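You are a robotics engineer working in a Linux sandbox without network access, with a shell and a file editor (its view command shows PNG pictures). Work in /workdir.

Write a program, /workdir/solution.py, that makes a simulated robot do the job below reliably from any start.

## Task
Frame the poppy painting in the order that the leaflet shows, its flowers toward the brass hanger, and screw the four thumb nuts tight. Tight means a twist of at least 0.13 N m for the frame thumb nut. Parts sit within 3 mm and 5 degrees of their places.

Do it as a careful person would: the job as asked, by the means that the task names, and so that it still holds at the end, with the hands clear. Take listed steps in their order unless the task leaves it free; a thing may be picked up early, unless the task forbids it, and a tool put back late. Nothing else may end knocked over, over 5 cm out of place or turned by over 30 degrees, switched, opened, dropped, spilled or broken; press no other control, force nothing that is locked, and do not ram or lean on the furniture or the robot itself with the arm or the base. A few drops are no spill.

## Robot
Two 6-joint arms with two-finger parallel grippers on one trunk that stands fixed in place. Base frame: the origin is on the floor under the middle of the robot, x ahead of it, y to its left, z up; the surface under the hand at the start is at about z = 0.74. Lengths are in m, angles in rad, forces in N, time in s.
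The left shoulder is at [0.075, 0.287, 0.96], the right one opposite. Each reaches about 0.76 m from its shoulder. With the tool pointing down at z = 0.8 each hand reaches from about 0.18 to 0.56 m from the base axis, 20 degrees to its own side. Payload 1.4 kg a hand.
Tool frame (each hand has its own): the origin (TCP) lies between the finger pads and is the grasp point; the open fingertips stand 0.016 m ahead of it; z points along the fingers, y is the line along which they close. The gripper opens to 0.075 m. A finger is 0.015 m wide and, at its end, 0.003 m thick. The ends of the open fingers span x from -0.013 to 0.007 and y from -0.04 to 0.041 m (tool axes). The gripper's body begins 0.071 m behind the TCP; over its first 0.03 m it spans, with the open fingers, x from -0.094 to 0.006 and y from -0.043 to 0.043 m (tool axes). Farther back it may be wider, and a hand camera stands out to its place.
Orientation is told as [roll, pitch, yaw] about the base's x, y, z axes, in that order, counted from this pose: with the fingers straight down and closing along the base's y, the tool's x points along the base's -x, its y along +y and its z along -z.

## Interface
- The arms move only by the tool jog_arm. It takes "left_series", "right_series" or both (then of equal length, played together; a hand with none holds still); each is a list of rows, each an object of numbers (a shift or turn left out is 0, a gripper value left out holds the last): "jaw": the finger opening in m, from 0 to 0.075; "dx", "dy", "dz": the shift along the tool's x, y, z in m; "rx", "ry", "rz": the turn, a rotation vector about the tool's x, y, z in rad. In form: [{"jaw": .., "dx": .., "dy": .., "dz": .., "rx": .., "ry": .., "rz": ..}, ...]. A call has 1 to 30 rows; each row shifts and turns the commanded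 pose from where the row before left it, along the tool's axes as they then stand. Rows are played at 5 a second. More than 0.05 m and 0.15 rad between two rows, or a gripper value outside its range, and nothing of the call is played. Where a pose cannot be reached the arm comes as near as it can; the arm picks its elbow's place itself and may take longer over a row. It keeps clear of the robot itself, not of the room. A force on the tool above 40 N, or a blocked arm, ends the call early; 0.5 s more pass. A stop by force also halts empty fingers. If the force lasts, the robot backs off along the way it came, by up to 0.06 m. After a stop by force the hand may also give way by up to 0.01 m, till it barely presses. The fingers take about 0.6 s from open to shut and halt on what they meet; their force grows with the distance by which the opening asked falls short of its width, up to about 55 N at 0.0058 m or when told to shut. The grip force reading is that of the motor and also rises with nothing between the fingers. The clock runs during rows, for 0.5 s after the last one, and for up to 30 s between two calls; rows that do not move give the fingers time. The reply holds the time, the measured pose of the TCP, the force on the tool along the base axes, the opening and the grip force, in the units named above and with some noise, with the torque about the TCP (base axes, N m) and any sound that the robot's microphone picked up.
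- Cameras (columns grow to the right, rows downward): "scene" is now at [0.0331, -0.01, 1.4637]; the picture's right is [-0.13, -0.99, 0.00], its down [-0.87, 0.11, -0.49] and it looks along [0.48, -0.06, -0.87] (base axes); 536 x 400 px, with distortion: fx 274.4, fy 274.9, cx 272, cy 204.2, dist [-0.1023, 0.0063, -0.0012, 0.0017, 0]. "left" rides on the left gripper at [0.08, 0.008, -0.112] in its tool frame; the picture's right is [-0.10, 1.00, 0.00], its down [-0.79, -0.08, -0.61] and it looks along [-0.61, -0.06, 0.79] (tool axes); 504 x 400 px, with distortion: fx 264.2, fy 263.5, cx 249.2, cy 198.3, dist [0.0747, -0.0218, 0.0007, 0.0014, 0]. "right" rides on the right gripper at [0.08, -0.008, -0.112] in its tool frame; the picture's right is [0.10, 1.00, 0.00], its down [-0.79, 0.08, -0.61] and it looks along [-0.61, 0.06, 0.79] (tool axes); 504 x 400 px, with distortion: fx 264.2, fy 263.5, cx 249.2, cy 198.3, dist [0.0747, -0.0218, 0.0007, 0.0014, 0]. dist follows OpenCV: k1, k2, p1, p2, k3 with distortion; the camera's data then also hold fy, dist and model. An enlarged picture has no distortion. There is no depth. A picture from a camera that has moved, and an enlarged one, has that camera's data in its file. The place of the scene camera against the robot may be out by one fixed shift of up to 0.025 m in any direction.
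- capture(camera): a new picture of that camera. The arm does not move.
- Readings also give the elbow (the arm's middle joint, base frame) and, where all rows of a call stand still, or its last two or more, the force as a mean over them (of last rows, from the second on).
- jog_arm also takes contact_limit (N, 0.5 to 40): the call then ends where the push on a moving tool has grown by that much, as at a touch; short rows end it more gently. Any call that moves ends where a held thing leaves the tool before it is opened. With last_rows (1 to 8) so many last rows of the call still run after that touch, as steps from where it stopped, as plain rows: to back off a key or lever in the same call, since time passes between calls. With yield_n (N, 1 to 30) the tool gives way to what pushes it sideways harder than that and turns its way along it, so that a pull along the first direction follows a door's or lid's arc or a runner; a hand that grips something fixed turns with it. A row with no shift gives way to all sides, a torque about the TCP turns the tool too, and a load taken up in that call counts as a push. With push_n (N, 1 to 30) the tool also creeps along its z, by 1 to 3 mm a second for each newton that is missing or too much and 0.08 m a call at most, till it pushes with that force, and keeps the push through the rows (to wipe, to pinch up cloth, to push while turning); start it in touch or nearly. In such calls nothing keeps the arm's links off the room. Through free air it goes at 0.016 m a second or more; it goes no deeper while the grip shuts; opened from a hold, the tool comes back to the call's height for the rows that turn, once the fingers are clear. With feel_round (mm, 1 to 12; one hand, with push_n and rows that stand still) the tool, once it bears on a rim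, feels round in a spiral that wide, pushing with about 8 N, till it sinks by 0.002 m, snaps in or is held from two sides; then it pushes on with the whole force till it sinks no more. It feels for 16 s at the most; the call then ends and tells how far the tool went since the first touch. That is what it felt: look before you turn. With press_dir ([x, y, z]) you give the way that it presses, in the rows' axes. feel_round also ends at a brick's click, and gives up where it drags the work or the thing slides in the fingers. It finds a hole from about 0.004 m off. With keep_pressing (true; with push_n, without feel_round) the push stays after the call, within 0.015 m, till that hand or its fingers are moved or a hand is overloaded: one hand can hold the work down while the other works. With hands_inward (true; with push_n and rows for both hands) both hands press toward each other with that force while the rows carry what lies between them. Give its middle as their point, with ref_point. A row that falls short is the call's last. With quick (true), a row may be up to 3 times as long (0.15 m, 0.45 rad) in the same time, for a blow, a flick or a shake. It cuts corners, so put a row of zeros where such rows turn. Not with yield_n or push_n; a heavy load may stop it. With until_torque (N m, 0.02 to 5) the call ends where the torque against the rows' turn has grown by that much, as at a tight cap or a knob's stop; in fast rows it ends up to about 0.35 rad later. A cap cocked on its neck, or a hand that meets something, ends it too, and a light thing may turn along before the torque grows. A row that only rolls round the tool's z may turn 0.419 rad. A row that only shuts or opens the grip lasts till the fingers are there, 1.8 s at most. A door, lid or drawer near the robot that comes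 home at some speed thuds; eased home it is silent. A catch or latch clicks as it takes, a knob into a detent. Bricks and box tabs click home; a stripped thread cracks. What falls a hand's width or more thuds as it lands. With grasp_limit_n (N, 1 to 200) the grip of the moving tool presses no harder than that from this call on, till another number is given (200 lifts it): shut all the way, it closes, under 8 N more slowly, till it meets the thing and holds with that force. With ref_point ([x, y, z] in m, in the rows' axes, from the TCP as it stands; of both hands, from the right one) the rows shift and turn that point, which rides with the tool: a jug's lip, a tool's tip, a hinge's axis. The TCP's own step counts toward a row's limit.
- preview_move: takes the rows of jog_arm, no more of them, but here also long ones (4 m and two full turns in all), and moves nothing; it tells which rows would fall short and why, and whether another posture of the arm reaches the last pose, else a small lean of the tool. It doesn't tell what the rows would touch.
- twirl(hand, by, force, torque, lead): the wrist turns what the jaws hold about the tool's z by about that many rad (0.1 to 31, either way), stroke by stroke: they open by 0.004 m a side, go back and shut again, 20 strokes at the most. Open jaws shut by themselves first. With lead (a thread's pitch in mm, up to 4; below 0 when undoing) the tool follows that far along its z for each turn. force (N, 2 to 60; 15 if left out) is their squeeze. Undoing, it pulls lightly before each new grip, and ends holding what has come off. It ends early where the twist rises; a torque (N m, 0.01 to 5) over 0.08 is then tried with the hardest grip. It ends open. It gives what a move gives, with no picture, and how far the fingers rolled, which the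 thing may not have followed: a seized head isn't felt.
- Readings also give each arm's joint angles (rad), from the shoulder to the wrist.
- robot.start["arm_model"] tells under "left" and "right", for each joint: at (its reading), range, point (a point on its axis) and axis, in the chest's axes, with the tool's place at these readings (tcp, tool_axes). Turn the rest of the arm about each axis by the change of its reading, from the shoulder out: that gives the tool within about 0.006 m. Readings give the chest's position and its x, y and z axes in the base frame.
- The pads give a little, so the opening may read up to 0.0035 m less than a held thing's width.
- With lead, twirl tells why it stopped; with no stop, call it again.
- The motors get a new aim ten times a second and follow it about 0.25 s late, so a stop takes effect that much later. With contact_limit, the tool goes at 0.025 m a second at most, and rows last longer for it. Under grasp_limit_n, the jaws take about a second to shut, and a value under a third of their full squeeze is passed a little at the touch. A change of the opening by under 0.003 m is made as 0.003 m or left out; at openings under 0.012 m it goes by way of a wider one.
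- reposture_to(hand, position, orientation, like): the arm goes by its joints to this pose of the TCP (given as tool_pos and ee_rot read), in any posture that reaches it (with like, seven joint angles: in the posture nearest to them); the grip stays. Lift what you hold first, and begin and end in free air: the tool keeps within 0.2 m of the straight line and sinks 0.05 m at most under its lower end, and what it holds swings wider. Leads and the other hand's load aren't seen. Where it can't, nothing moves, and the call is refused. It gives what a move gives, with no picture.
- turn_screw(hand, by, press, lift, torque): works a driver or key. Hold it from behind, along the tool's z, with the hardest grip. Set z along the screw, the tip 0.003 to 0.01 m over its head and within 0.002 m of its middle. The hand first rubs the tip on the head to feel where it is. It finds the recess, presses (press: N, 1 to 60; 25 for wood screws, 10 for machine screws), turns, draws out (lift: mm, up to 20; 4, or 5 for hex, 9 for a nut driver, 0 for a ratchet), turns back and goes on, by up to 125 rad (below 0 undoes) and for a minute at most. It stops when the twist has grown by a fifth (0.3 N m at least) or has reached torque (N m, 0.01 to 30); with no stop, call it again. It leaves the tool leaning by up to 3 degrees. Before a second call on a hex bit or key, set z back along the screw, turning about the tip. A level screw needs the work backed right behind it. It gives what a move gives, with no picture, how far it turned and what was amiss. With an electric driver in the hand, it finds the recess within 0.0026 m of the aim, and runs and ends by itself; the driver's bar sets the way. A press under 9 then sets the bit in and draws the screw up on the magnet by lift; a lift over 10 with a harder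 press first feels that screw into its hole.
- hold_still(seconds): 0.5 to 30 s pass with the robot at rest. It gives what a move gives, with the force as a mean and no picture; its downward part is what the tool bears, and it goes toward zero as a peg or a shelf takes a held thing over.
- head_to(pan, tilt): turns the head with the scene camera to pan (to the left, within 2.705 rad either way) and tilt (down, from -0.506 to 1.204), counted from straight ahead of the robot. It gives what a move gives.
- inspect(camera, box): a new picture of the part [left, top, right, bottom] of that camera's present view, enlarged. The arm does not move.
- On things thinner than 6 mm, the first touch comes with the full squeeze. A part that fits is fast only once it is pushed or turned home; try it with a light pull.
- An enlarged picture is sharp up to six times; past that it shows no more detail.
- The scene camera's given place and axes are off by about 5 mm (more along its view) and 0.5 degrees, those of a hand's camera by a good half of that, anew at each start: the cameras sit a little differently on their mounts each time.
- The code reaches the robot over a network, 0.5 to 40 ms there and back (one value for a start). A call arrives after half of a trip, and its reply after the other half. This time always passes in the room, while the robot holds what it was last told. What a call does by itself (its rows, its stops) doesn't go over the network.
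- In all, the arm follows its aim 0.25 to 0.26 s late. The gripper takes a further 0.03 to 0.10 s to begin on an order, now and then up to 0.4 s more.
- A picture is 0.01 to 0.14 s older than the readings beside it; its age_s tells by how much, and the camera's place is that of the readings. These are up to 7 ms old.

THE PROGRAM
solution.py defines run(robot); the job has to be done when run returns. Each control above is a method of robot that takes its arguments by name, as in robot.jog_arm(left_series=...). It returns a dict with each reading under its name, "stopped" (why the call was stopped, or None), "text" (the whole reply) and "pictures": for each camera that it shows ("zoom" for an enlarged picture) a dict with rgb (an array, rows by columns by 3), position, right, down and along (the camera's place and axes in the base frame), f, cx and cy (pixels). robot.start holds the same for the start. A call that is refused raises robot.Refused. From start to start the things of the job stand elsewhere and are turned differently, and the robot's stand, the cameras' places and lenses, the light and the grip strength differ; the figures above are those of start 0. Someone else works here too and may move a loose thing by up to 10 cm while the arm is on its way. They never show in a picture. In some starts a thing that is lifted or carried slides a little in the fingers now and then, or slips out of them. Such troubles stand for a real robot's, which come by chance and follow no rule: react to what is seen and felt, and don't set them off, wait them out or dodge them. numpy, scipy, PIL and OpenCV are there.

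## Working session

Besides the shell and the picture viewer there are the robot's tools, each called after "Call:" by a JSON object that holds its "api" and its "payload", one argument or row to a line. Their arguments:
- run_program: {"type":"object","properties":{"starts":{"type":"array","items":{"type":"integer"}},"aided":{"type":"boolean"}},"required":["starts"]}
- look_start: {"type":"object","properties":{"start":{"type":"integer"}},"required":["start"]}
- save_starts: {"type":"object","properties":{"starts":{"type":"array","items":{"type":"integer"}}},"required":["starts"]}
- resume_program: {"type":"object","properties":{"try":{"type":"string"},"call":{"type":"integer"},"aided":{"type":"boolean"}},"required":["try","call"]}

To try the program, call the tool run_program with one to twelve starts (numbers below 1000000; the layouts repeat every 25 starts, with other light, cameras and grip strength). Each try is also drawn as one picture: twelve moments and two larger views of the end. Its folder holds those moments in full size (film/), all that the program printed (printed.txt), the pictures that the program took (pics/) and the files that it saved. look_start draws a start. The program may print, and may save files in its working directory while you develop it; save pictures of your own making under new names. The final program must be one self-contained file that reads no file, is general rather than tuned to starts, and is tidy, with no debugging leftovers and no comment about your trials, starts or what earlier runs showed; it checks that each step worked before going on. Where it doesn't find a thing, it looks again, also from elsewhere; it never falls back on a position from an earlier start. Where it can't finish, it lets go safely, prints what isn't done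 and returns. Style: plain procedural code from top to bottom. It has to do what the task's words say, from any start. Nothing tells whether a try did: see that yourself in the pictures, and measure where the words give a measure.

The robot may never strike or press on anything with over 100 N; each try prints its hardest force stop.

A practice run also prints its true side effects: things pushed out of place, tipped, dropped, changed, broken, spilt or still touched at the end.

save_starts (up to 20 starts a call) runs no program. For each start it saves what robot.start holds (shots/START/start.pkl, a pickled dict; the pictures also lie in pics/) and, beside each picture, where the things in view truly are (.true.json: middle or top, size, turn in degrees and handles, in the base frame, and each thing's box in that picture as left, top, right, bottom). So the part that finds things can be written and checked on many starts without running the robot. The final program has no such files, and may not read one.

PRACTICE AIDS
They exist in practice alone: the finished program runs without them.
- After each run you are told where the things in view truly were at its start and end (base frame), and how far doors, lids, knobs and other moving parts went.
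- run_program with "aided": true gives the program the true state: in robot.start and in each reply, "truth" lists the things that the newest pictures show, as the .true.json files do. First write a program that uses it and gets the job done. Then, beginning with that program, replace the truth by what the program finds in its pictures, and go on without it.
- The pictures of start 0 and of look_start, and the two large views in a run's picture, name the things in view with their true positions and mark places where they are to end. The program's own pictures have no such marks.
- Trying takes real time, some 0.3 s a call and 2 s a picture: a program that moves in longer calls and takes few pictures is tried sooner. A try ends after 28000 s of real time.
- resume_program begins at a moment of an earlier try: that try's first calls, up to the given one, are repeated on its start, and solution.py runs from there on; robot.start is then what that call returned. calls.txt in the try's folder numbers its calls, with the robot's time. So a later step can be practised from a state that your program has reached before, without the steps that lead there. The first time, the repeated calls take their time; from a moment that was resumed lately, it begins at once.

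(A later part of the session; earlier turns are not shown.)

```bash
cd /workdir/dev && cat plan.py act.py lay.py
```

```text
# ---------------------------------------------------------------- what the hands can reach

TIP = 0.0168
FINGER = np.array([[-0.046, -0.093, 0.025], [-0.033, -0.053, 0.019], [-0.0135, -0.033, 0.011], [0.005, -0.016, 0.006],
                   [TIP, -0.005, 0.0035]])
LAYERS = ['painting', 'red', 'cream', 'gilt', 'pane', 'frame']
SEAT = {'painting': 0.008, 'red': 0.011, 'cream': 0.014, 'gilt': 0.017, 'pane': 0.020, 'frame': WALL_H}
OVERLAP, PINCH_JAW = 0.012, 0.026
DIPS, TILTS = np.radians([28, 33, 38, 44, 50]), np.radians([14, 18, 22, 27, 33])


def hand_points(jaw):
    """Points on the surface of the fingers, the gripper's body, its camera and the wrist, in tool axes."""
    points = []
    for z in np.r_[np.arange(TIP, -0.01, -0.005), -0.016, -0.024, -0.033, -0.046]:
        back, thick = (np.interp(z, FINGER[:, 0], FINGER[:, k]) for k in (1, 2))
        points += itertools.product(np.linspace(back, 0.006, 2 + int(-back / 0.012)),
                                    [s * (jaw / 2 + y) for s in (1, -1) for y in (0, thick)], [z])
    half = max(0.045, 0.032 + jaw / 2)
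    points += itertools.product(np.linspace(-0.094, 0.008, 6), np.linspace(-half, half, 3), (-0.055, -0.072, -0.09))
    points += itertools.product((0.066, 0.094), (-0.022, 0, 0.022), (-0.104, -0.132))
    points += [(-0.044 + 0.033 * np.cos(a), 0.033 * np.sin(a), z) for a in np.arange(8) * np.pi / 4
               for z in (-0.12, -0.15, -0.18, -0.21)]
    return np.array(points)


def solids(thing):
    """Low and high corners of boxes that enclose a part."""
    if thing['kind'] == 'pane':
        return np.array([[-SHEET_X, -SHEET_Y, 0, SHEET_X, SHEET_Y, THICK['pane']]])
    rods = [[x - r, y - r, z0, x + r, y + r, z1 + 0.002] for x, y, r, z0, z1, _ in thing['rods']]
    return np.array(list(thing['blocks'][:, :6]) + rods)


def distance(X, things, far=0.02):
    """How far points are from the nearest of the things, up to a limit."""
    flat_X = X.reshape(-1, 3)
    d = np.full(len(flat_X), far)
    for thing in things:
        boxes = solids(thing)
        low, high = boxes[:, :3].min(0), boxes[:, 3:].max(0)
        corners = apply(thing['T'], list(itertools.product(*zip(low, high))))
        near = np.nonzero(flat_X[:, 2] < corners[:, 2].max() + far)[0]
        near = near[((flat_X[near, :2] > corners.min(0)[:2] - far) & (flat_X[near, :2] < corners.max(0)[:2] + far)).all(1)]
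        P = apply(inv(thing['T']), flat_X[near])
        for b in boxes:
            outside = np.maximum(b[:3] - P, P - b[3:])
            d[near] = np.minimum(d[near], norm(np.maximum(outside, 0), axis=1) + np.minimum(outside.max(1), 0))
    return d.reshape(X.shape[:-1])


def clearance(poses, jaw, things):
    """The room round the hand at each pose. The farther a point is from the fingertips, the more it needs."""
    points = hand_points(jaw)
    X = points @ np.swapaxes(poses[..., :3, :3], -1, -2) + poses[..., None, :3, 3]
    above_table = np.where(points[:, 2] > 0.004, 0.002, 0) + X[..., 2] - TABLE
    return (np.minimum(distance(X, things), above_table) - 0.025 * (TIP - points[:, 2])).min(-1)


def ease(hand, stages):
    """How well candidates can be carried out, from 1 (easily) down to 0 and below (not at all).

    Each stage holds the candidates' tool poses, the jaws' opening and the things to keep clear of.
    """
    score = np.ones(np.broadcast_shapes(*[poses.shape[:-2] for poses, _, _ in stages]))
    for poses, _, _ in stages:
        score = np.minimum(score, (inverse(hand, poses)[1] - 0.08) / 0.25)
    for poses, jaw, things in stages:
        able = score > 0
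        if things is not None and able.any():
            room = clearance(np.broadcast_to(poses, score.shape + (4, 4))[able], jaw, things)
            score[able] = np.minimum(score[able], room / 0.002)
    return score


def edge_frame(side, half_x=SHEET_X, half_y=SHEET_Y):
    """The middle of one of a part's four lower edges, with x pointing inward."""
    return pose(R=rz(side * np.pi / 2)) @ pose([-(half_x, half_y)[side % 2], 0, 0])


def half_length(side):
    return (SHEET_X, SHEET_Y)[side % 2]


def border_grips(kind):
    """Ways to take a part by its border from above: tool poses in the part's axes, with width and awkwardness."""
    grips = []
    size, spots, low = (FRAME_X, FRAME_Y), (0.0, -0.007, 0.007), 0.002
    if kind == 'back':
        widths, spots, low = (WALL_W, WALL_W), (-0.036, 0.036), 0.011
    elif kind == 'frame':
        widths, spots = (FRAME_X - WINDOW_X, FRAME_Y - WINDOW_Y), (0.0, -0.025, 0.025)
    else:
        widths, size, low = BORDER[kind], (SHEET_X, SHEET_Y), -0.0025
    for side, way, lean, spot in itertools.product(range(4), (1, -1), np.radians([-20, -5, 10, 20, 30, 38, 45]), spots):
        R, width = tool_axes(way * np.pi / 2, lean), widths[side % 2]
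        tips = np.array([[x, 0, TIP] for x in (-0.005, 0.006)]) @ R.T
        G = pose([width / 2, spot - tips[:, 1].mean(), low - tips[:, 2].min()], R)
        grips.append(SimpleNamespace(T=edge_frame(side, *size) @ G, side=side, width=width,
                                     cost=0.3 * abs(lean - 0.2) + 3 * abs(spot) + 0.03 * (side % 2 == 0)))
    return grips


def pinch_grips(kind):
    """Ways to take a sheet by its faces: tool poses in the axes of the edge that is held."""
    grips = []
    for side, top, slant, spot in itertools.product(range(4), (1, -1), np.radians([0, -15, 15, -30, 30, -42, 42]), (0, -0.01, 0.01)):
        R = rz(slant) @ np.array([[0, 0, 1], [top, 0, 0], [0, top, 0]])
        G = pose([OVERLAP, spot, THICK[kind] / 2] - TIP * R[:, 2], R)
        grips.append(SimpleNamespace(T=edge_frame(side) @ G, G=G, side=side, cost=0.4 * abs(slant) + 5 * abs(spot)))
    return grips


def tipped(side, tilt, roll=0.0):
    """A sheet raised at one side, and rolled, about a corner of its opposite edge."""
    corner = edge_frame(side) @ pose([2 * half_length(side), -np.sign(roll) * half_length(side + 1), 0])
    return corner @ pose(R=spin(0, roll) @ spin(1, tilt)) @ inv(corner)


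def under_edge(grip, dip, jaw, tilt=0.0):
    """An open pinch, turned down by dip, whose lower finger bears the edge of a sheet that is tipped by tilt."""
    edge = edge_frame(grip.side)
    raised = (tipped(grip.side, tilt) @ edge)[:3, 3] - edge[:3, 3]
    return shifted(edge @ pose(R=spin(1, dip)) @ pose([0, 0, max(jaw / 2 - grip.G[2, 3], 0)]) @ grip.G, raised)


def scoop(grip, dip, back=0.0):
    """The open pinch with its lower fingertip just over the table, under the edge of a sheet on its rest."""
    T = under_edge(grip, dip, PINCH_JAW)
    low = apply(T, hand_points(PINCH_JAW)[:8])[:, 2].min()
    return shifted(T, UP * min(0.0015 - REST_H - low, 0) - back * edge_frame(grip.side)[:3, 0])


def best_of(score, angles, cost):
    best = (score - cost).argmax(1)
    return score[np.arange(len(score)), best], angles[best]


def pinch_picks(hand, grips, T, things):
    """For each grip, the ease of picking a sheet up, the dip to scoop with and the tilt to close at."""
    low = T @ np.array([[scoop(g, dip) for dip in DIPS] for g in grips])
    out = shifted(low, -0.018 * (T @ np.array([edge_frame(g.side) for g in grips]))[:, None, :3, 0])
    high = T @ np.array([[tipped(g.side, tilt) @ g.T for tilt in TILTS] for g in grips])
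    a, dips = best_of(ease(hand, [(low, PINCH_JAW, things), (out, PINCH_JAW, things), (shifted(out, 0.04 * UP), 0, None)]),
                      DIPS, 0.4 * DIPS)
    b, tilts = best_of(ease(hand, [(high, 0.013, things), (shifted(high, 0.04 * UP), 0, None)]), TILTS, 0.4 * TILTS)
    return np.minimum(a, b), dips, tilts


def letting_go(name, side):
    """The tilt at which the lower fingertip still clears the wall."""
    return np.arcsin((WALL_H + 0.008 - SEAT[name]) / (2 * half_length(side)))


def pinch_places(hand, name, grips, seat, things):
    """For each grip, the ease of laying a sheet in, the dip to let go with and the tilt to come in at."""
    low = seat @ np.array([[under_edge(g, dip, 0.02, letting_go(name, g.side)) for dip in DIPS[2:]] for g in grips])
    high = seat @ np.array([[tipped(g.side, tilt) @ g.T for tilt in TILTS] for g in grips])
    a, dips = best_of(ease(hand, [(low, 0.02, things), (low @ pose([0, 0, -0.025]), 0, None)]), DIPS[2:],
                      0.4 * np.abs(DIPS[2:] - 0.78))
    b, tilts = best_of(ease(hand, [(shifted(high, -0.003 * UP), 0.013, things), (shifted(high, 0.04 * UP), 0, None)]),
                       TILTS, 0.4 * TILTS)
    return np.minimum(a, b), dips, tilts


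def border_picks(hand, grips, T, things):
    score = np.zeros(len(grips))
    for width in {g.width for g in grips}:
        some = np.array([g.width == width for g in grips])
        G = T @ np.array([g.T for g in grips])[some]
        score[some] = ease(hand, [(G, width + 0.009, things), (shifted(G, 0.05 * UP), 0, None)])
    return score

# ---------------------------------------------------------------- going about

def obstacles(but=()):
    return scenery(but) + W.room


def corners_of(name):
    boxes = solids(W.parts[name])
    return np.array(list(itertools.product(*zip(boxes[:, :3].min(0), boxes[:, 3:].max(0)))))


def travel(hand, T, jaw=None):
    """Swing by the joints to a pose, raised on the way as far as hand and load need to pass over things."""
    arm = W.arms[hand]
    start = arm.goal.copy()
    arm.fix = np.eye(4)
    end = joints_for(hand, T)[0]
    rough = [forward(hand, start + (end - start) * s) for s in np.linspace(0, 1, 9)]
    length = sum(max(norm(gap(a, b)[:3]), 0.33 * norm(gap(a, b)[3:])) for a, b in zip(rough, rough[1:]))
    share = np.linspace(0, 1, int(length / (0.025 if arm.load else 0.035)) + 4)
    poses = np.array([modelled(hand, start + (end - start) * s, 0, arm.model) for s in 0.5 * share + 0.5 * share ** 2 * (3 - 2 * share)])
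    points, things = hand_points(arm.jaw), obstacles(arm.load[:1] if arm.load else ())
    if arm.load:
        low, high = corners_of(arm.load[0])[[0, -1]]
        spread = np.stack(np.meshgrid(*[np.linspace(a, b, n) for a, b, n in zip(low, high, (11, 9, 2))]), -1)
        points = np.vstack([points, apply(arm.load[1], spread.reshape(-1, 3))])
    X = points @ np.swapaxes(poses[:, :3, :3], 1, 2) + poses[:, None, :3, 3]
    lifts = np.arange(0, 0.16, 0.015)
    room = np.array([np.minimum(distance(X + lift * UP, things), X[..., 2] + lift - TABLE - 0.015).min(1) for lift in lifts])
    wanted = np.minimum(0.018, np.interp(share, [0, 0.25, 0.75, 1], [room[0, 0], 0.018, 0.018, room[0, -1]]))
    lift = lifts[np.minimum(room - wanted + 0.001, 0).argmax(0)]
    lift = np.array([(lift - 0.015 * np.abs(np.arange(len(lift)) - k)).max() for k in range(len(lift))])
    path = [joints_for(hand, shifted(P, up * UP))[0] for P, up in zip(poses, lift)]
    path += [joints_for(hand, shifted(T, up * UP))[0] for up in np.arange(lift[-1] - 0.015, -0.001, -0.015)]
    trail('travel', hand, T[:3, 3] * 1000, lift=lift.max(), room=(room - wanted).max(0).min(), margin=joints_for(hand, T)[1])
    stop = follow(hand, path, jaw)
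    take_up_miss(hand, 0.6)
    return stop


def hand_views(hand, views):
    return [dict(view, T=tool(hand) @ W.arms[hand].camera) for view in views]


def refit(name, views, spread, reaches=(8, 5, 3, 2), pivot=(0, 0, 0)):
    """Lay a part's outline on the pictures. spread holds how far it may move along and about its own axes."""
    thing = W.parts[name]
    axes = np.kron(np.eye(2), thing['T'][:3, :3])
    covariance = axes @ np.diag(np.maximum(spread, 1e-5) ** 2) @ axes.T
    motion, share, count, _ = align(views, [thing], scenery([name]), apply(thing['T'], pivot), covariance, reaches)
    trail('refit', name, gap(thing['T'], motion @ thing['T']) * 1000, share=share, count=count, views=views,
          things=([dict(thing, T=motion @ thing['T'])], scenery([name])))
    if share > 0.4 and count > 20:
        thing['T'] = motion @ thing['T']
    return share * (count > 20)


def sight(hand, name, first=False):
    """Look with a hand's camera, and make the hand's pose agree with a part's."""
    view = capture(hand)
    if first:
        locate(hand, [view], wide=0.06, study=True)
        refit(name, hand_views(hand, [view]), [0.005, 0.005, 0, 0, 0, 0.04], (12, 8, 5, 3))
    locate(hand, [view], [name])
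    return hand_views(hand, [view])


def scene_view(points):
    return enlarge('scene', W.scene, points, 0.08)


def hold(hand, name):
    W.arms[hand].load = (name, inv(tool(hand)) @ W.parts[name]['T'])


def in_pocket(name):
    D = inv(W.parts['back']['T']) @ W.parts[name]['T']
    return np.r_[D[:3, 3] - [0, 0, SEAT[name]], D[2, :2], wrap(yaw_of(D), np.pi)]


# ---------------------------------------------------------------- the layers

PINCHED = ('painting', 'pane')


def choose(name, back):
    """The easiest way to bring a layer from where it lies into the back."""
    ways, T = [], W.parts[name]['T']
    there, here = obstacles([name] + LAYERS[:LAYERS.index(name)]), obstacles(LAYERS[:LAYERS.index(name) + 1] + ['back'])
    here.append(dict(W.parts['back'], T=back))
    grips = pinch_grips(name) if name in PINCHED else border_grips(name)
    for hand in SIDE:
        picks = pinch_picks(hand, grips, T, there) if name in PINCHED else [border_picks(hand, grips, T, there)]
        able = np.nonzero(picks[0] > 0)[0]
        for flip in (0, np.pi)[:1 if name == 'painting' else 2] if len(able) else ():
            seat, some = flat(0, 0, SEAT[name], flip), [grips[k] for k in able]
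            if name in PINCHED:
                places = pinch_places(hand, name, some, back @ seat, here)
            else:
                raised = np.array([back @ flat(0, 0, WALL_H + 0.002, flip) for _ in some])
                places = [border_picks(hand, some, raised[0], here)]
            for i, k in enumerate(able):
                way = SimpleNamespace(hand=hand, grip=grips[k], seat=seat, ease=min(picks[0][k], places[0][i]),
                                      pick=[a[k] for a in picks[1:]], place=[a[i] for a in places[1:]])
                way.score = way.ease - grips[k].cost - 0.2 * sum(way.pick + way.place[1:]) + 0.03 * (hand == W.last)
                ways.append(way)
    return max(ways, key=lambda way: way.score + 10 * (way.ease > 0), default=None)


def measure_load(hand, name, view, loose=False):
    """See how a held part sits in the fingers: a pinched sheet by the scene camera, others by the hand's own."""
    carry_loads()
    pivot = inv(W.arms[hand].load[1])[:3, 3]
    if name in PINCHED:
        near = norm(W.parts[name]['T'][:2, 3] - W.parts['back']['T'][:2, 3]) < 0.05
        view = scene_view(np.vstack([apply(W.parts[n]['T'], corners_of(n)) for n in [name] + ['back'] * int(near)]))
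        if near:
            motion = align([view], [W.parts['back']], scenery(['back']), W.parts['back']['T'][:3, 3],
                           [0.003, 0.003, 1e-5, 1e-5, 1e-5, 0.01], (8, 5, 3, 2))[0]
            view['T'] = inv(motion) @ view['T']
        share = refit(name, [view], [0.003, 0.003, 0.0003, 0.01, 0.01, 0.04], (14, 8, 5, 3, 2), pivot)
    else:
        share = refit(name, [view], np.array([0.002, 0.002, 0.002, 0.03, 0.03, 0.02]), (10, 6, 4, 3, 2), pivot)
    hold(hand, name)
    return share


def take_by_border(hand, name, grip, force):
    def over(height):
        return shifted(W.parts[name]['T'] @ grip.T, height * UP)

    travel(hand, over(0.045), grip.width + 0.009)
    sight(hand, name, True)
    settle(hand, over(0.012), near=0.003, tries=2)
    sight(hand, name)
    line(hand, over(0), 0.004)
    trail('at grip', miss_of(hand, over(0), (0, 0, 0)) * 1000)
    set_jaw(hand, 0.0, 6, grasp_limit_n=force)
    hold(hand, name)
    trail('jaw', W.arms[hand].jaw, _T['last'][hand + '_grip_force'])
    line(hand, over(0.045), 0.01)
    measure_load(hand, name, capture(hand))


def pinch_path(grip, dip, tilt, low_tilt, low_jaw):
    """Poses and openings from an open pinch under a sheet's low edge up to where it lies flat between the fingers."""
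    shares = np.linspace(0, 1, 11)
    jaws = low_jaw + shares * (0.013 - low_jaw)
    return np.array([under_edge(grip, dip + s * (tilt - dip), jaw, low_tilt + s * (tilt - low_tilt))
                     for s, jaw in zip(shares, jaws)]), jaws


def take_by_pinch(hand, name, way):
    arm, grip, (dip, tilt) = W.arms[hand], way.grip, way.pick

    def at(back, height=0.0):
        return shifted(W.parts[name]['T'] @ scoop(grip, dip, back), height * UP)

    travel(hand, at(0.018, 0.04), PINCH_JAW)
    sight(hand, name, True)
    line(hand, at(0.022, 0.008), 0.008)
    take_up_miss(hand, 0.7)
    sight(hand, name)
    line(hand, at(0.016), 0.003)
    line(hand, at(0), 0.004)
    sight(hand, name)
    trail('scooped', miss_of(hand, at(0), (0, 0, 0)) * 1000, arm.force)
    T = W.parts[name]['T']
    poses, jaws = pinch_path(grip, dip, tilt, 0.0, PINCH_JAW)
    through(hand, T @ poses, jaws)
    check_truth(name)
    set_jaw(hand, 0.0, 4, grasp_limit_n=30)
    trail('closed', arm.jaw, _T['last'][hand + '_grip_force'], arm.force); check_truth(name)
    arm.load = (name, inv(grip.T))
    line(hand, shifted(intended(hand), 0.035 * UP), 0.01)
    measure_load(hand, name, None)
    trail('load', gap(np.eye(4), grip.T @ arm.load[1]) * 1000); true_of('rest', T[:3, 3])


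def come_over(hand, name, sheet, point, back, near):
    """Bring the held part to a pose in the back's axes, until the cameras show a point of it near its goal."""
    arm = W.arms[hand]

    def goal():
        return W.parts['back']['T'] @ sheet @ inv(arm.load[1])

    travel(hand, shifted(goal(), (STUD_H + 0.025 - apply(sheet, point)[2]) * UP))
    measure_load(hand, name, sight(hand, 'back', True)[0])
    for _ in range(5):
        settle(hand, goal(), W.parts['back']['T'][:3, :3] @ back, 1.3 * near, apply(arm.load[1], point), 0.012, 3)
        measure_load(hand, name, sight(hand, 'back')[0])
        miss = miss_of(hand, goal(), apply(arm.load[1], point))
        trail('over', name, miss * 1000)
        if norm(miss[:3] * [1, 1, 0.5]) < near and abs(miss[5]) < 5 * near + 0.002:
            return miss
    return miss


def lay_in(hand, name, way):
    """Slide one corner of a sheet down into a corner of the pocket, which lines the back up with it, and let go."""
    arm, side = W.arms[hand], way.grip.side
    edge = edge_frame(side)
    tilt = way.place[1] if name in PINCHED else 0.0045 / half_length(side)
    tool_x = (inv(edge) @ way.grip.T)[1, 0]
    sign = -1 if tool_x > 0 else 1
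    sheet = way.seat @ tipped(side, tilt, sign * 0.0045 / half_length(side + 1))
    corner = apply(edge, [2 * half_length(side), -sign * half_length(side + 1), 0])
    inward = (way.seat @ edge)[:3, :3] @ [1, -sign, 0]
    start = shifted(sheet, -0.0035 * inward + (WALL_H + 0.004 - SEAT[name]) * UP)
    stroke = 0.0052 * inward - (0.004 + min(0.005, WALL_H + 0.0005 - SEAT[name])) * UP
    miss = come_over(hand, name, start, corner, -1.2 * stroke, 0.0013)
    mark(name + '_over')
    end = shifted(intended(hand), W.parts['back']['T'][:3, :3] @ stroke + 0.8 * miss[:3])
    line(hand, end, 0.003)
    trail('down', (apply(inv(W.parts['back']['T']) @ W.parts[name]['T'], corner) - apply(way.seat, corner)) * 1000, arm.force)
    check_truth(name)
    if name in PINCHED:
        poses, jaws = pinch_path(way.grip, way.place[0], tilt, letting_go(name, side), 0.02)
        poses = shifted(W.parts['back']['T'] @ way.seat @ poses @ inv(arm.load[1] @ way.grip.T), 0.001 * W.parts['back']['T'][:3, :3] @ inward)
        set_jaw(hand, 0.013, 3)
        arm.load = None
        through(hand, poses[-2::-1], jaws[-2::-1])
        check_truth(name)
        line(hand, poses[0] @ pose([0, 0, -0.022]), 0.003)
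    else:
        set_jaw(hand, way.grip.width + 0.007, 3)
        arm.load = None
    W.parts[name]['T'] = W.parts['back']['T'] @ way.seat
    line(hand, shifted(intended(hand), 0.04 * UP), 0.012)


def lay_on(hand, name, way):
    """Lower the frame over the studs."""
    arm = W.arms[hand]
    miss = come_over(hand, name, shifted(way.seat, (STUD_H + 0.003 - WALL_H) * UP), np.zeros(3), 0.012 * UP, 0.0007)
    mark(name + '_over')
    line(hand, shifted(intended(hand), [0, 0, miss[2] - 0.009]), 0.003)
    trail('down', in_pocket(name) * 1000, arm.force); check_truth(name)
    line(hand, shifted(intended(hand), [0, 0, WALL_H - STUD_H + 0.006]), 0.004)
    trail('down', in_pocket(name) * 1000, arm.force); check_truth(name)
    set_jaw(hand, way.grip.width + 0.007, 3)
    arm.load = None
    W.parts[name]['T'] = W.parts['back']['T'] @ way.seat
    line(hand, shifted(intended(hand), 0.05 * UP), 0.012)


def inspect_seat(hand, name):
    views = sight(hand, 'back')
    refit('back', views, [0.002, 0.002, 0, 0, 0, 0.02])
    refit(name, views, [0.002, 0.002, 0.003, 0.05, 0.05, 0.02], (10, 6, 3, 2))
    trail('SEAT', name, in_pocket(name) * 1000)
    check_truth(name)
    snap('seat', W.parts['back']['T'][:3, 3], 0.085)
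```

```bash
cd /workdir/dev && cat trail.py aided.py exp16.py exp17.py exp8.py exp9.py dbg.py show.py layouts.py p1.py
```

```text
import pickle, time
_T=dict(n=0,t0=time.time(),log=open('trail.txt','w'))
np.set_printoptions(precision=2,suppress=True,linewidth=220)
def _draw(view,things,others):
    im=np.clip(view['rgb'],0,255).astype(np.uint8)[:,:,::-1].copy()
    if view['blind'] is not None:
        cs,_=cv2.findContours((view['blind']>0).astype(np.uint8),cv2.RETR_LIST,cv2.CHAIN_APPROX_NONE); cv2.drawContours(im,cs,-1,(255,128,0),1)
    if things:
        X,n,step=outline(view,things,others)
        if len(X):
            f,st,us=find_edges(view,X,n,step,3)
            for uv,a,b,c in zip(project(view,X),f,st,us):
                if c: cv2.circle(im,tuple(np.round(uv*16).astype(int).tolist()),14,(0,255,0) if b>0.2 and abs(a)<0.9*max(1,view['f'][0]/900) else (0,0,255),-1,cv2.LINE_AA,4)
    return im
def trail(tag,*a,views=None,things=None,**k):
    s=f"[{_T.get('calls',0)} {_T.get('clock',0):.0f}s {time.time()-_T['t0']:.0f}r] {tag} "+' '.join(str(x) for x in a)+' '+' '.join(f'{n}={round(float(v),4) if isinstance(v,(float,np.floating)) else v}' for n,v in k.items())
    if views is not None:
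        _T['n']+=1; s+=f" pic={_T['n']}"
        ims=[_draw(v,*(things or ([],[]))) for v in views]; H=max(i.shape[0] for i in ims)
        pickle.dump((tag,a,[dict(v,rgb=cv2.imencode('.jpg',np.clip(v['rgb'],0,255).astype(np.uint8),[cv2.IMWRITE_JPEG_QUALITY,98,cv2.IMWRITE_JPEG_SAMPLING_FACTOR,cv2.IMWRITE_JPEG_SAMPLING_FACTOR_444])[1],blind=None if v['blind'] is None else np.packbits(v['blind']>0)) for v in views],things,{h:(tool(h),m.jaw) for h,m in W.arms.items()}),open(f"v{_T['n']:03d}.pkl",'wb'))
        cv2.imwrite(f"v{_T['n']:03d}.jpg",np.hstack([cv2.copyMakeBorder(i,0,H-i.shape[0],0,0,0) for i in ims]))
    _T['log'].write(s+'\n'); _T['log'].flush()
class Spy:
    def __init__(s,r): s._r=r; s.start=r.start; s.Refused=r.Refused
    def __getattr__(s,n):
        f=getattr(s._r,n)
        def call(**k):
            r=f(**k); _T['calls']=_T.get('calls',0)+1; _T['clock']=r.get('clock',_T.get('clock',0)); _T['last']=r
            if n in('capture','inspect'):
                for c,p in r.get('pictures',{}).items(): p['src']=(_T['calls'],k.get('camera'),n)
            if r.get('truth') is not None: _T['truth']=r['truth']
            if 'sound' in r['text'] or 'heard' in r['text']: trail('SOUND',[l for l in r['text'].split('\n') if 'sound' in l or 'heard' in l])
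            return r
        return call
_view_of=view_of
def view_of(p): return dict(_view_of(p),src=p.get('src'))
def truth(*names):
    for t in _T.get('truth',[]):
        if any(n in t['name'] for n in names): trail('TRUE',t['name'],t['centre'],t['yaw'],'tilt',t['tilt'],t['foot_top_z'])
def snap(tag,X,half=0.08,hand=None):
    cam=hand or 'scene'
    v=capture(hand) if hand else W.scene
    z=enlarge(cam,v,np.array(X)+np.array([[half,half,0],[-half,-half,0],[half,-half,0],[-half,half,0]]))
    trail('snap',tag,views=[v,z] if hand else [z])

def mark(tag):
    d={k:v for k,v in vars(W).items() if k!='robot'}
    pickle.dump((d,_T.get('calls',0)),open(f"mark_{tag}.pkl",'wb')); trail('MARK',tag,'call',_T.get('calls',0))
def unmark(robot,run,tag):
    import glob
    d,_T['calls']=pickle.load(open(glob.glob(f'/workdir/runs/{run}*/mark_{tag}.pkl')[0],'rb')); vars(W).update(d); W.robot=Spy(robot); return W.robot

KIND={'frame back':'back','poppy painting':'painting','red window mount':'red','cream window mount':'cream','gilt slip':'gilt','acrylic pane':'pane','walnut frame':'frame','frame thumb nut':'nut'}
PARK={'left':pose([0.21,0.35,1.0],tool_axes(0.3,0.25)),'right':pose([0.19,-0.47,1.0],tool_axes(-0.9,0.25))}
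def park(h):
    if hasattr(W,'room'): travel(h,PARK[h],OPEN)
    else: swing(h,inverse(h,PARK[h])[0],OPEN)
def box(T,*b): return {'kind':'box','T':T,'blocks':np.array([block(*b,'unsure')]),'rods':np.zeros((0,6))}
def make_room():
    P=W.parts
    ymax=max(0.43,max(apply(P[n]['T'],[[i*a,j*b,0] for i,j in CORNERS])[:,1].max() for n,a,b in (('frame',.096,.076),('pane',.075,.055)))+0.02)
    x=np.mean([P[n]['T'][0,3] for n in ('back','frame','painting')])+0.16
    W.room=[box(pose(),-0.3,0.17,-0.43,0.43,0.7,0.90),box(pose(),-0.3,1,ymax,1,0.7,1.5),box(pose([x,0,0.74],ry(0.45)),0,0.1,-0.25,0.21,0,0.3)]
def check_truth(name):
    r=W.robot.capture(camera='scene'); d={KIND.get(t['name']):t for t in r.get('truth') or []}
    if name in d and 'back' in d:
        t,b=d[name],d['back']; B=flat(*b['centre'][:2],0.74,np.radians(b['yaw']))@pose([0,-0.012,0])
        trail('TRUE',name,t['centre'],'yaw',t['yaw'],'tilt',t['tilt'],t['foot_top_z'],'in back',apply(inv(B),t['centre'])*1000,'back',b['centre'],b['yaw'])
    elif name in d: t=d[name]; trail('TRUE',name,t['centre'],'yaw',t['yaw'],'tilt',t['tilt'],t['foot_top_z'])
def aided_start(robot,hands=('right',)):
    W.robot=robot=Spy(robot)
    W.arms={h:new_arm(robot.start,h) for h in SIDE}
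    for h in SIDE: park(h)
    r=robot.capture(camera='scene'); W.scene=view_of(r['pictures']['scene']); k=0
    for t in r['truth']:
        if t['name'] in KIND:
            kind=name=KIND[t['name']]; T=flat(t['centre'][0],t['centre'][1],0.754 if kind in THICK else 0.74,np.radians(t['yaw']))
            if kind=='back': T=T@pose([0,-0.012,0])
            if kind=='nut': name=f'nut{k}'; k+=1
            W.parts[name]=part(kind,T)
            if kind in THICK: W.parts[name+' rest']=part('rest',shifted(T,[0,0,-0.014]))
    vs=[enlarge('scene',W.scene,np.array([[0.45,y+.22,.75],[0.45,y-.22,.75]]),0) for y in (0.3,-0.15)]
    mv=[t for t in scenery() if t['kind']!='rest']; ot=[t for t in scenery() if t['kind']=='rest']
    def mv_cam(M):
        W.scene['T']=inv(M)@W.scene['T']
        for v in vs: v['T']=W.scene['T']
    C=W.scene['T'][:3,3]
    mv_cam(best_motion(vs[1],mv,ot,C,lattice((.03,.003),(.03,.003),(.03,.01),(0,1),(0,1),(0,1)),4)[0])
    for it in range(2):
        mv_cam(align(vs,mv,ot,C,[.03]*3+[.01]*3,(14,8,5,3) if it==0 else (3,2))[0])
        for n,t in W.parts.items():
            if t['kind']!='rest': t['T']=align(vs,[t],scenery([n]),t['T'][:3,3],[.003,.003,1e-6,1e-6,1e-6,.02],(5,3,2))[0]@t['T']
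    for h in hands:
        s=SIDE[h]; views=[]; qs=[]
        for x,y,hd,lean,roll in [(0.40,0.2,0,0.2,0),(0.42,0.08,-0.9,0.55,0.0),(0.34,0.12,0.2,0.1,-0.9),(0.48,0.2,0.1,0.6,0.6)]:
            T=pose([x,y*s,0.90],tool_axes(hd*s,lean,roll*s)); swing(h,inverse(h,T)[0],OPEN); set_jaw(h,OPEN,1)
            views.append(capture(h)); a=W.arms[h]; qs.append((a.q.copy(),a.slack))
        find_fingertips(h,views); a=W.arms[h]
        now=(a.q,a.slack)
        for i,(v,(a.q,a.slack)) in enumerate(zip(views,qs)):
            a.fix=np.eye(4); locate(h,[dict(v,blind=finger_mask(dict(v,T=a.camera),np.eye(4),a.jaw))],wide=0.16 if i==0 else 0.09,study=True)
        trail('model',np.degrees(a.model[:6]),a.model[6:]*1000)
        if h!=hands[-1]: park(h)
    make_room()
def goto(h,T,jaw=None):
    q,m=joints_for(h,T); trail('goto',h,T[:3,3]*1000,margin=m); W.arms[h].fix=np.eye(4); swing(h,joints_for(h,T)[0],jaw)
def refind(name,views,spread=(.004,.004,1e-5,1e-5,1e-5,.02),reaches=(8,5,3,2)):
    t=W.parts[name]; M,share,count,cov=align(views,[t],scenery([name]),t['T'][:3,3],spread,reaches)
    d=gap(t['T'],M@t['T']); t['T']=M@t['T']; trail('refind',name,d*1000,share=share,count=count,views=views,things=([t],scenery([name])))
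def say(tag,r): trail(tag,'\n    '+r['text'].replace('\n','\n    '))
def true_of(name,near=None):
    r=W.robot.capture(camera='scene'); out=[t for t in r['truth'] if name in t['name']]
    if near is not None: out=sorted(out,key=lambda t:norm(np.array(t['centre'][:2])-near[:2]))[:1]
    for t in out: trail('TRUE',t['name'],t['centre'],'yaw',t.get('yaw'),'tilt',t.get('tilt'),t.get('foot_top_z'))
    return out
def raw_start(robot):
    W.robot=Spy(robot); return W.robot
def brief(tag,r,h='right'):
    keep=[l for l in r['text'].split('\n') if not any(k in l for k in ('left_' if h=='right' else 'right_','chest','head pan','elbow','joint angles','joints allow','mean force'))]
    trail(tag,' | '.join(keep).replace(h+'_',''))
def zoom(h,box,tag=''):
    p=W.robot.inspect(camera=h,box=box)['pictures']['zoom']; trail('zoom'+tag,views=[view_of(p)])
def run(robot):
    aided_start(robot,('left','right')); mark('cal'); h='right'
    spots=[np.array([x,y,0.74]) for x in np.arange(.36,.5,.01) for y in np.arange(-.35,.0,.01)]
    for lean in (0,0.65):
        R=tool_axes(0.2,lean); low=(hand_points(0.02)@R.T)[:,2].min(); Ts=np.array([pose(p-low*UP+0.001*UP,R) for p in spots])
        sc=np.minimum(clearance(shifted(Ts,0.002*UP),0.035,obstacles()),inverse(h,Ts)[1]); T=Ts[sc.argmax()]
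        travel(h,shifted(T,0.04*UP),0.02); locate(h,[capture(h)],wide=0.06,study=True); line(h,shifted(T,-0.006*UP),0.005); locate(h,[capture(h)])
        trail('TOUCH',lean,(apply(tool(h),hand_points(0.02)[:8])[:,2]-0.74)*1000,W.arms[h].force); line(h,shifted(T,0.04*UP))
    for name in LAYERS:
        way=choose(name,W.parts['back']['T']); h=way.hand
        trail('WAY',name,h,way.ease,way.grip.side,np.degrees(way.pick+way.place),way.grip.cost)
        if h!=W.last: park(W.last)
        W.last=h
        if name in PINCHED: take_by_pinch(h,name,way)
        else: take_by_border(h,name,way.grip,40 if name=='frame' else 12)
        (lay_on if name=='frame' else lay_in)(h,name,way); inspect_seat(h,name)
        mark(name)
    park(W.last); mark('stack')
def run(robot):
    robot=unmark(robot,'021_start24','cream_over'); h='right'; a=W.arms[h]
    line(h,shifted(intended(h),0.03*UP),0.01); T=intended(h); a.bias[:]=0
    def look(tag,q):
        before=tool(h); fix=a.fix.copy(); v=capture(h); locate(h,[v],['back']); d=gap(before,tool(h)); a.fix=fix
        tang=np.array([-0.59,0.81,0])
        trail('R',tag,'dq mrad',(q-a.q)*1000,'slack',round(a.slack,2),'unseen tang',round(d[:3]@tang*1000,2),'true miss',(gap(T,before)[:3]+d[:3])*1000)
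    q=joints_for(h,T)[0]; back=np.array([-0.006,-0.006,0.011]); stroke=q-joints_for(h,shifted(T,back))[0]; trail('R stroke',stroke*1000)
    for k in range(5): run_in(h,T,back); look('v1',a.goal)
    for s1 in (1,-1):
      for n in (6,14):
        way=np.sign(stroke); way[0]=s1; st=way*np.maximum(np.abs(stroke),[.016,.012,.014,.014,.014,.014])
        for k in range(4):
            follow(h,[q-1.6*st]*2+[q-st*s for s in np.linspace(1.3,0,n)]); look(f'v2 {s1} {n}',a.goal)
    way=np.sign(stroke); way[0]=1; st=way*np.maximum(np.abs(stroke),[.016,.012,.014,.014,.014,.014])
    for k in range(3):
        follow(h,[q-1.6*st]*2+[q-st*s for s in np.linspace(1.3,0.25,6)]); look('v3 pre',a.goal)
        for j in range(2):
            left=np.maximum((q-a.q)*way,0)*way; play(h,[a.aim+left*s*(0.8 if j==0 else 1) for s in (.33,.66,1)]); look('v3 creep',q)
        forget_aim(h)
def held_nut(h):
    a=W.arms[h]; n=a.load[0]; v=capture(h); carry_loads(); T=W.parts[n]['T']
    z=enlarge(h,v,apply(T,[[.016,.016,0],[-.016,-.016,0],[.016,-.016,0.013],[-.016,.016,0.013]]),0)
    c,sc=find_disc(z,T@pose([0,0,NUT_H]),HOLE_R,0.005); d=c-apply(T,[0,0,NUT_H])
    a.load=(n,inv(tool(h))@shifted(T,d)); carry_loads(); trail('held',d*1000,a.load[1][:3,3]*1000,score=sc,views=[v,z],things=([W.parts[n]],[]))
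    return v,z
def run(robot):
    aided_start(robot); h='right'; a=W.arms[h]; robot=W.robot
    nuts=[n for n in W.parts if n.startswith('nut')]
    n=min(nuts,key=lambda n:norm(W.parts[n]['T'][:2,3]-shoulder(h)[:2])); p=W.parts[n]['T'][:3,3].copy(); trail('nut',n,p*1000)
    R=tool_axes(0,0)
    goto(h,pose(p+[0,0,0.075],R),0.05); v=capture(h); locate(h,[v]); 
    line(h,pose(p+[0,0,0.04],R),0.01); 
    v=capture(h); z=enlarge(h,v,p+np.array([[.03,.03,0],[-.03,-.03,0]])); refind(n,[v,z]); p=W.parts[n]['T'][:3,3].copy()
    G=pose(p+[0,0,0.0205],R); line(h,G,0.006); settle(h,G,0.001,tries=3)
    set_jaw(h,0.0,4,grasp_limit_n=25)
    a.load=(n,inv(tool(h))@W.parts[n]['T']); trail('load',a.load[1][:3,3]*1000); held_nut(h)
    line(h,shifted(G,[0,0,0.08]),0.02); held_nut(h)
    B=W.parts['back']['T']; studs=[apply(B,[i*STUD_X,j*STUD_Y,STUD_H]) for i,j in CORNERS]
    s=min(studs,key=lambda s:norm(s[:2]-shoulder(h)[:2])); R=tool_axes(0.5,0)
    def over(dz,d=(0,0)): return pose(s+[d[0],d[1],dz]-R@a.load[1][:3,3],R)
    goto(h,over(0.04)); locate(h,[capture(h)]); line(h,over(0.018),0.01); mark('hover')
    log=[]
    def look(tag):
        v=capture(h); z=enlarge(h,v,s+np.array([[.03,.03,0],[-.03,-.03,0],[0,0,-0.03]]),0); locate(h,[v,z]); 
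        off=W.parts[n]['T'][:3,3]-s; t=true_of('nut',s); b=true_of('back') if tag!='hover' else None
        trail('OFF',tag,off*1000,force=a.force); log.append((tag,v,z,tool(h),a.camera,a.load,a.q,t,b)); return off
    look('hover')
    for d in [(0,0),(1,0),(-1,0),(0,1),(0,-1),(0,0)]:
        d=np.array(d)/1000
        line(h,over(0.004,d),0.004); settle(h,over(0.003,d),0.0005,point=a.load[1][:3,3],tries=3); look('hover')
        line(h,over(-0.005,d),0.002); look('down'); mark(f'down{len(log)}')
    pickle.dump((log,W.parts),open('log.pkl','wb'))
def run(robot):
    robot=unmark(robot,'012','down3'); h='right'; a=W.arms[h]; n=a.load[0]
    B=W.parts['back']['T']; studs=[apply(B,[i*STUD_X,j*STUD_Y,0]) for i,j in CORNERS]
    k0=int(np.argmin([norm(s[:2]-shoulder(h)[:2]) for s in studs])); i,j=CORNERS[k0]
    line(h,shifted(tool(h),[0,0,-0.004]),0.002)
    a.load=None; depth=0.040
    set_jaw(h,0.036,3,grasp_limit_n=12); line(h,shifted(tool(h),[0,0,0.004]),0.002)
    lean=0.26
    def grip_pose(psi):
        c=apply(W.parts['back']['T'],[i*STUD_X,j*STUD_Y,depth+0.008]); R=tool_axes(psi,lean)
        return pose(c-R@[0.0,0,0.0125],R)
    sw=np.arctan2(*(studs[k0]-shoulder(h))[1::-1]); hi,lo=sw+1.75,sw-1.75; now=0.5
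    for k in range(10):
        through(h,[grip_pose(p) for p in np.linspace(now,hi,int(abs(now-hi)/0.125)+2)[1:]],0.036)
        W.parts[n]['T']=W.parts['back']['T']@pose([i*STUD_X,j*STUD_Y,depth])
        v=capture(h); locate(h,[v],['back',n]); trail('err',gap(tool(h),grip_pose(hi))*1000); settle(h,grip_pose(hi),0.0015,angle=0.03,tries=2)
        set_jaw(h,0.0,3); w=a.jaw
        for seg in np.array_split(np.linspace(hi,lo,29)[1:],2):
            through(h,[grip_pose(p) for p in seg]); r=_T['last']; trail('stroke',k,np.array(r['right_moment']),a.force,w,a.jaw,r['right_grip_force'],gap(tool(h),grip_pose(seg[-1]))*1000)
        now=lo; set_jaw(h,0.036,3)
        t=true_of('nut',studs[k0]); true_of('back')
        if t: depth=t[0]['foot_top_z'][0]-0.74
        mark(f's{k}')
import json,sys,glob,pickle
import numpy as np, cv2
from util import loadpic,grid
np.set_printoptions(precision=4,suppress=True,linewidth=180)
def load(*names):
    g={}
    exec(''.join(open('/workdir/dev/'+n+'.py').read() for n in names),g)
    return g
def draw(g,view,things,others=[],s=1.0):
    im=cv2.resize(np.clip(view['rgb'],0,255).astype(np.uint8)[:,:,::-1].copy(),None,fx=s,fy=s,interpolation=cv2.INTER_CUBIC)
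    X,n,step=g['outline'](view,things,others)
    if len(X):
        f,st,us=g['find_edges'](view,X,n,step,3)
        for uv,a,b,c in zip(g['project'](view,X),f,st,us):
            col=(255,0,255) if not c else (0,255,0) if b>0.2 and abs(a)<0.9 else (0,0,255)
            cv2.circle(im,tuple(np.round(((uv+0.5)*s-0.5)*16).astype(int).tolist()),16,col,-1,cv2.LINE_AA,4)
    return im

def loadv(run,n):
    tag,a,views,things,tools=pickle.load(open(glob.glob(f'/workdir/runs/{run}*/v{n:03d}.pkl')[0],'rb'))
    for v in views:
        v['rgb']=cv2.imdecode(v['rgb'],1).astype(np.float32)
        if v['blind'] is not None: v['blind']=np.unpackbits(v['blind']).reshape(v['rgb'].shape[:2]).astype(np.float32)
    return tag,a,views,things,tools
import sys,cv2,numpy as np
# show.py run cols scale n n n ...
run=sys.argv[1]; cols=int(sys.argv[2]); s=float(sys.argv[3])
import glob
d=glob.glob(f'/workdir/runs/{run}*')[0]
ims=[]
for n in sys.argv[4:]:
    for k in (range(int(n.split('-')[0]),int(n.split('-')[-1])+1)):
        im=cv2.imread(f'{d}/v{k:03d}.jpg')
        if im is None: continue
        im=cv2.resize(im,None,fx=s,fy=s,interpolation=cv2.INTER_AREA); cv2.putText(im,str(k),(4,16),0,0.55,(255,255,255),2); ims.append(im)
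W=max(i.shape[1] for i in ims); H=max(i.shape[0] for i in ims)
ims=[cv2.copyMakeBorder(i,0,H-i.shape[0],0,W-i.shape[1],0) for i in ims]
while len(ims)%cols: ims.append(ims[0]*0)
cv2.imwrite('/tmp/a.png',np.vstack([np.hstack(ims[i:i+cols]) for i in range(0,len(ims),cols)]))
import json,glob,numpy as np
def things(s):
    out=[]
    for d in (s,s+25):
      for f in glob.glob(f'/workdir/shots/{d}/pics/*.true.json'):
        t=json.load(open(f)); t=t.get('things',t) if isinstance(t,dict) else t
        for x in t:
            if 'centre' in x and not any(y['name']==x['name'] and np.hypot(*(np.array(y['centre'])-x['centre'])[:2])<0.01 for y in out): out.append(x)
    return out
from dbg import *
from layouts import things
import time
g=load('geo','kin','vis','plan'); globals().update(g)
KIND={'frame back':'back','poppy painting':'painting','red window mount':'red','cream window mount':'cream','gilt slip':'gilt','acrylic pane':'pane','walnut frame':'frame','frame thumb nut':'nut'}
def box(T,*b): return {'kind':'box','T':T,'blocks':np.array([block(*b,'unsure')]),'rods':np.zeros((0,6))}
def world(s):
    P={};k=0
    for t in things(s):
        if t['name'] in KIND:
            kind=name=KIND[t['name']]; T=flat(t['centre'][0],t['centre'][1],0.754 if kind in THICK else 0.74,np.radians(t['yaw']))
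            if kind=='back': T=T@pose([0,-0.012,0])
            if kind=='nut': name=f'nut{k}'; k+=1
            P[name]=part(kind,T)
            if kind in THICK: P[name+' rest']=part('rest',shifted(T,[0,0,-0.014]))
    ymax=max(0.43,max(apply(P[n]['T'],[[i*a,j*b,0] for i,j in CORNERS])[:,1].max() for n,a,b in (('frame',.096,.076),('pane',.075,.055)))+0.02)
    P['plate']=box(pose(),-0.3,0.17,-0.43,0.43,0.7,0.90); P['wall']=box(pose(),-0.3,1,ymax,1,0.7,1.5)
    x=np.mean([P[n]['T'][0,3] for n in ('back','frame','painting')])+0.16
    P['leaflet']=box(pose([x,0,0.74],ry(0.45)),0,0.1,-0.25,0.21,0,0.3)
    return P
def options(P,kind,B,gone=()):
    th=[t for n,t in P.items() if n!=kind and n not in gone]
    th2=[t for n,t in P.items() if n not in (kind,'back') and n not in gone]+[part('back',B)]
    out={}
    for h in SIDE:
        best=-9
        if kind in ('painting','pane'):
            G=pinch_grips(kind); a=pinch_picks(h,kind,G,P[kind]['T'],th)[0]
        else:
            G=border_grips(kind); a=border_picks(h,G,P[kind]['T'],th)
        ok=[x for x,v in zip(G,a) if v>0]
        for flip in ((0,) if kind=='painting' else (0,np.pi)) if ok else ():
            seat=B@flat(0,0,SEAT[kind],flip)
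            b=pinch_places(h,kind,ok,seat,th2)[0] if kind in ('painting','pane') else border_picks(h,ok,shifted(seat,0.003*UP),th2)
            best=max(best,np.minimum(a[a>0],b).max())
        out[h]=(a.max(),best)
    return out
if __name__=='__main__':
  for s in range(25):
    t0=time.time(); P=world(s); line=f'{s:2d} '
    for i,kind in enumerate(LAYERS):
        o=options(P,kind,P['back']['T'],LAYERS[:i])
        line+=f"{kind[:5]} "+' '.join(f"{h[0]}{max(a,-.9):4.1f}/{max(b,-.9):4.1f}" if a>0 else f'{h[0]}    -    ' for h,(a,b) in o.items())+' | '
    print(line,f'{time.time()-t0:.0f}')
```

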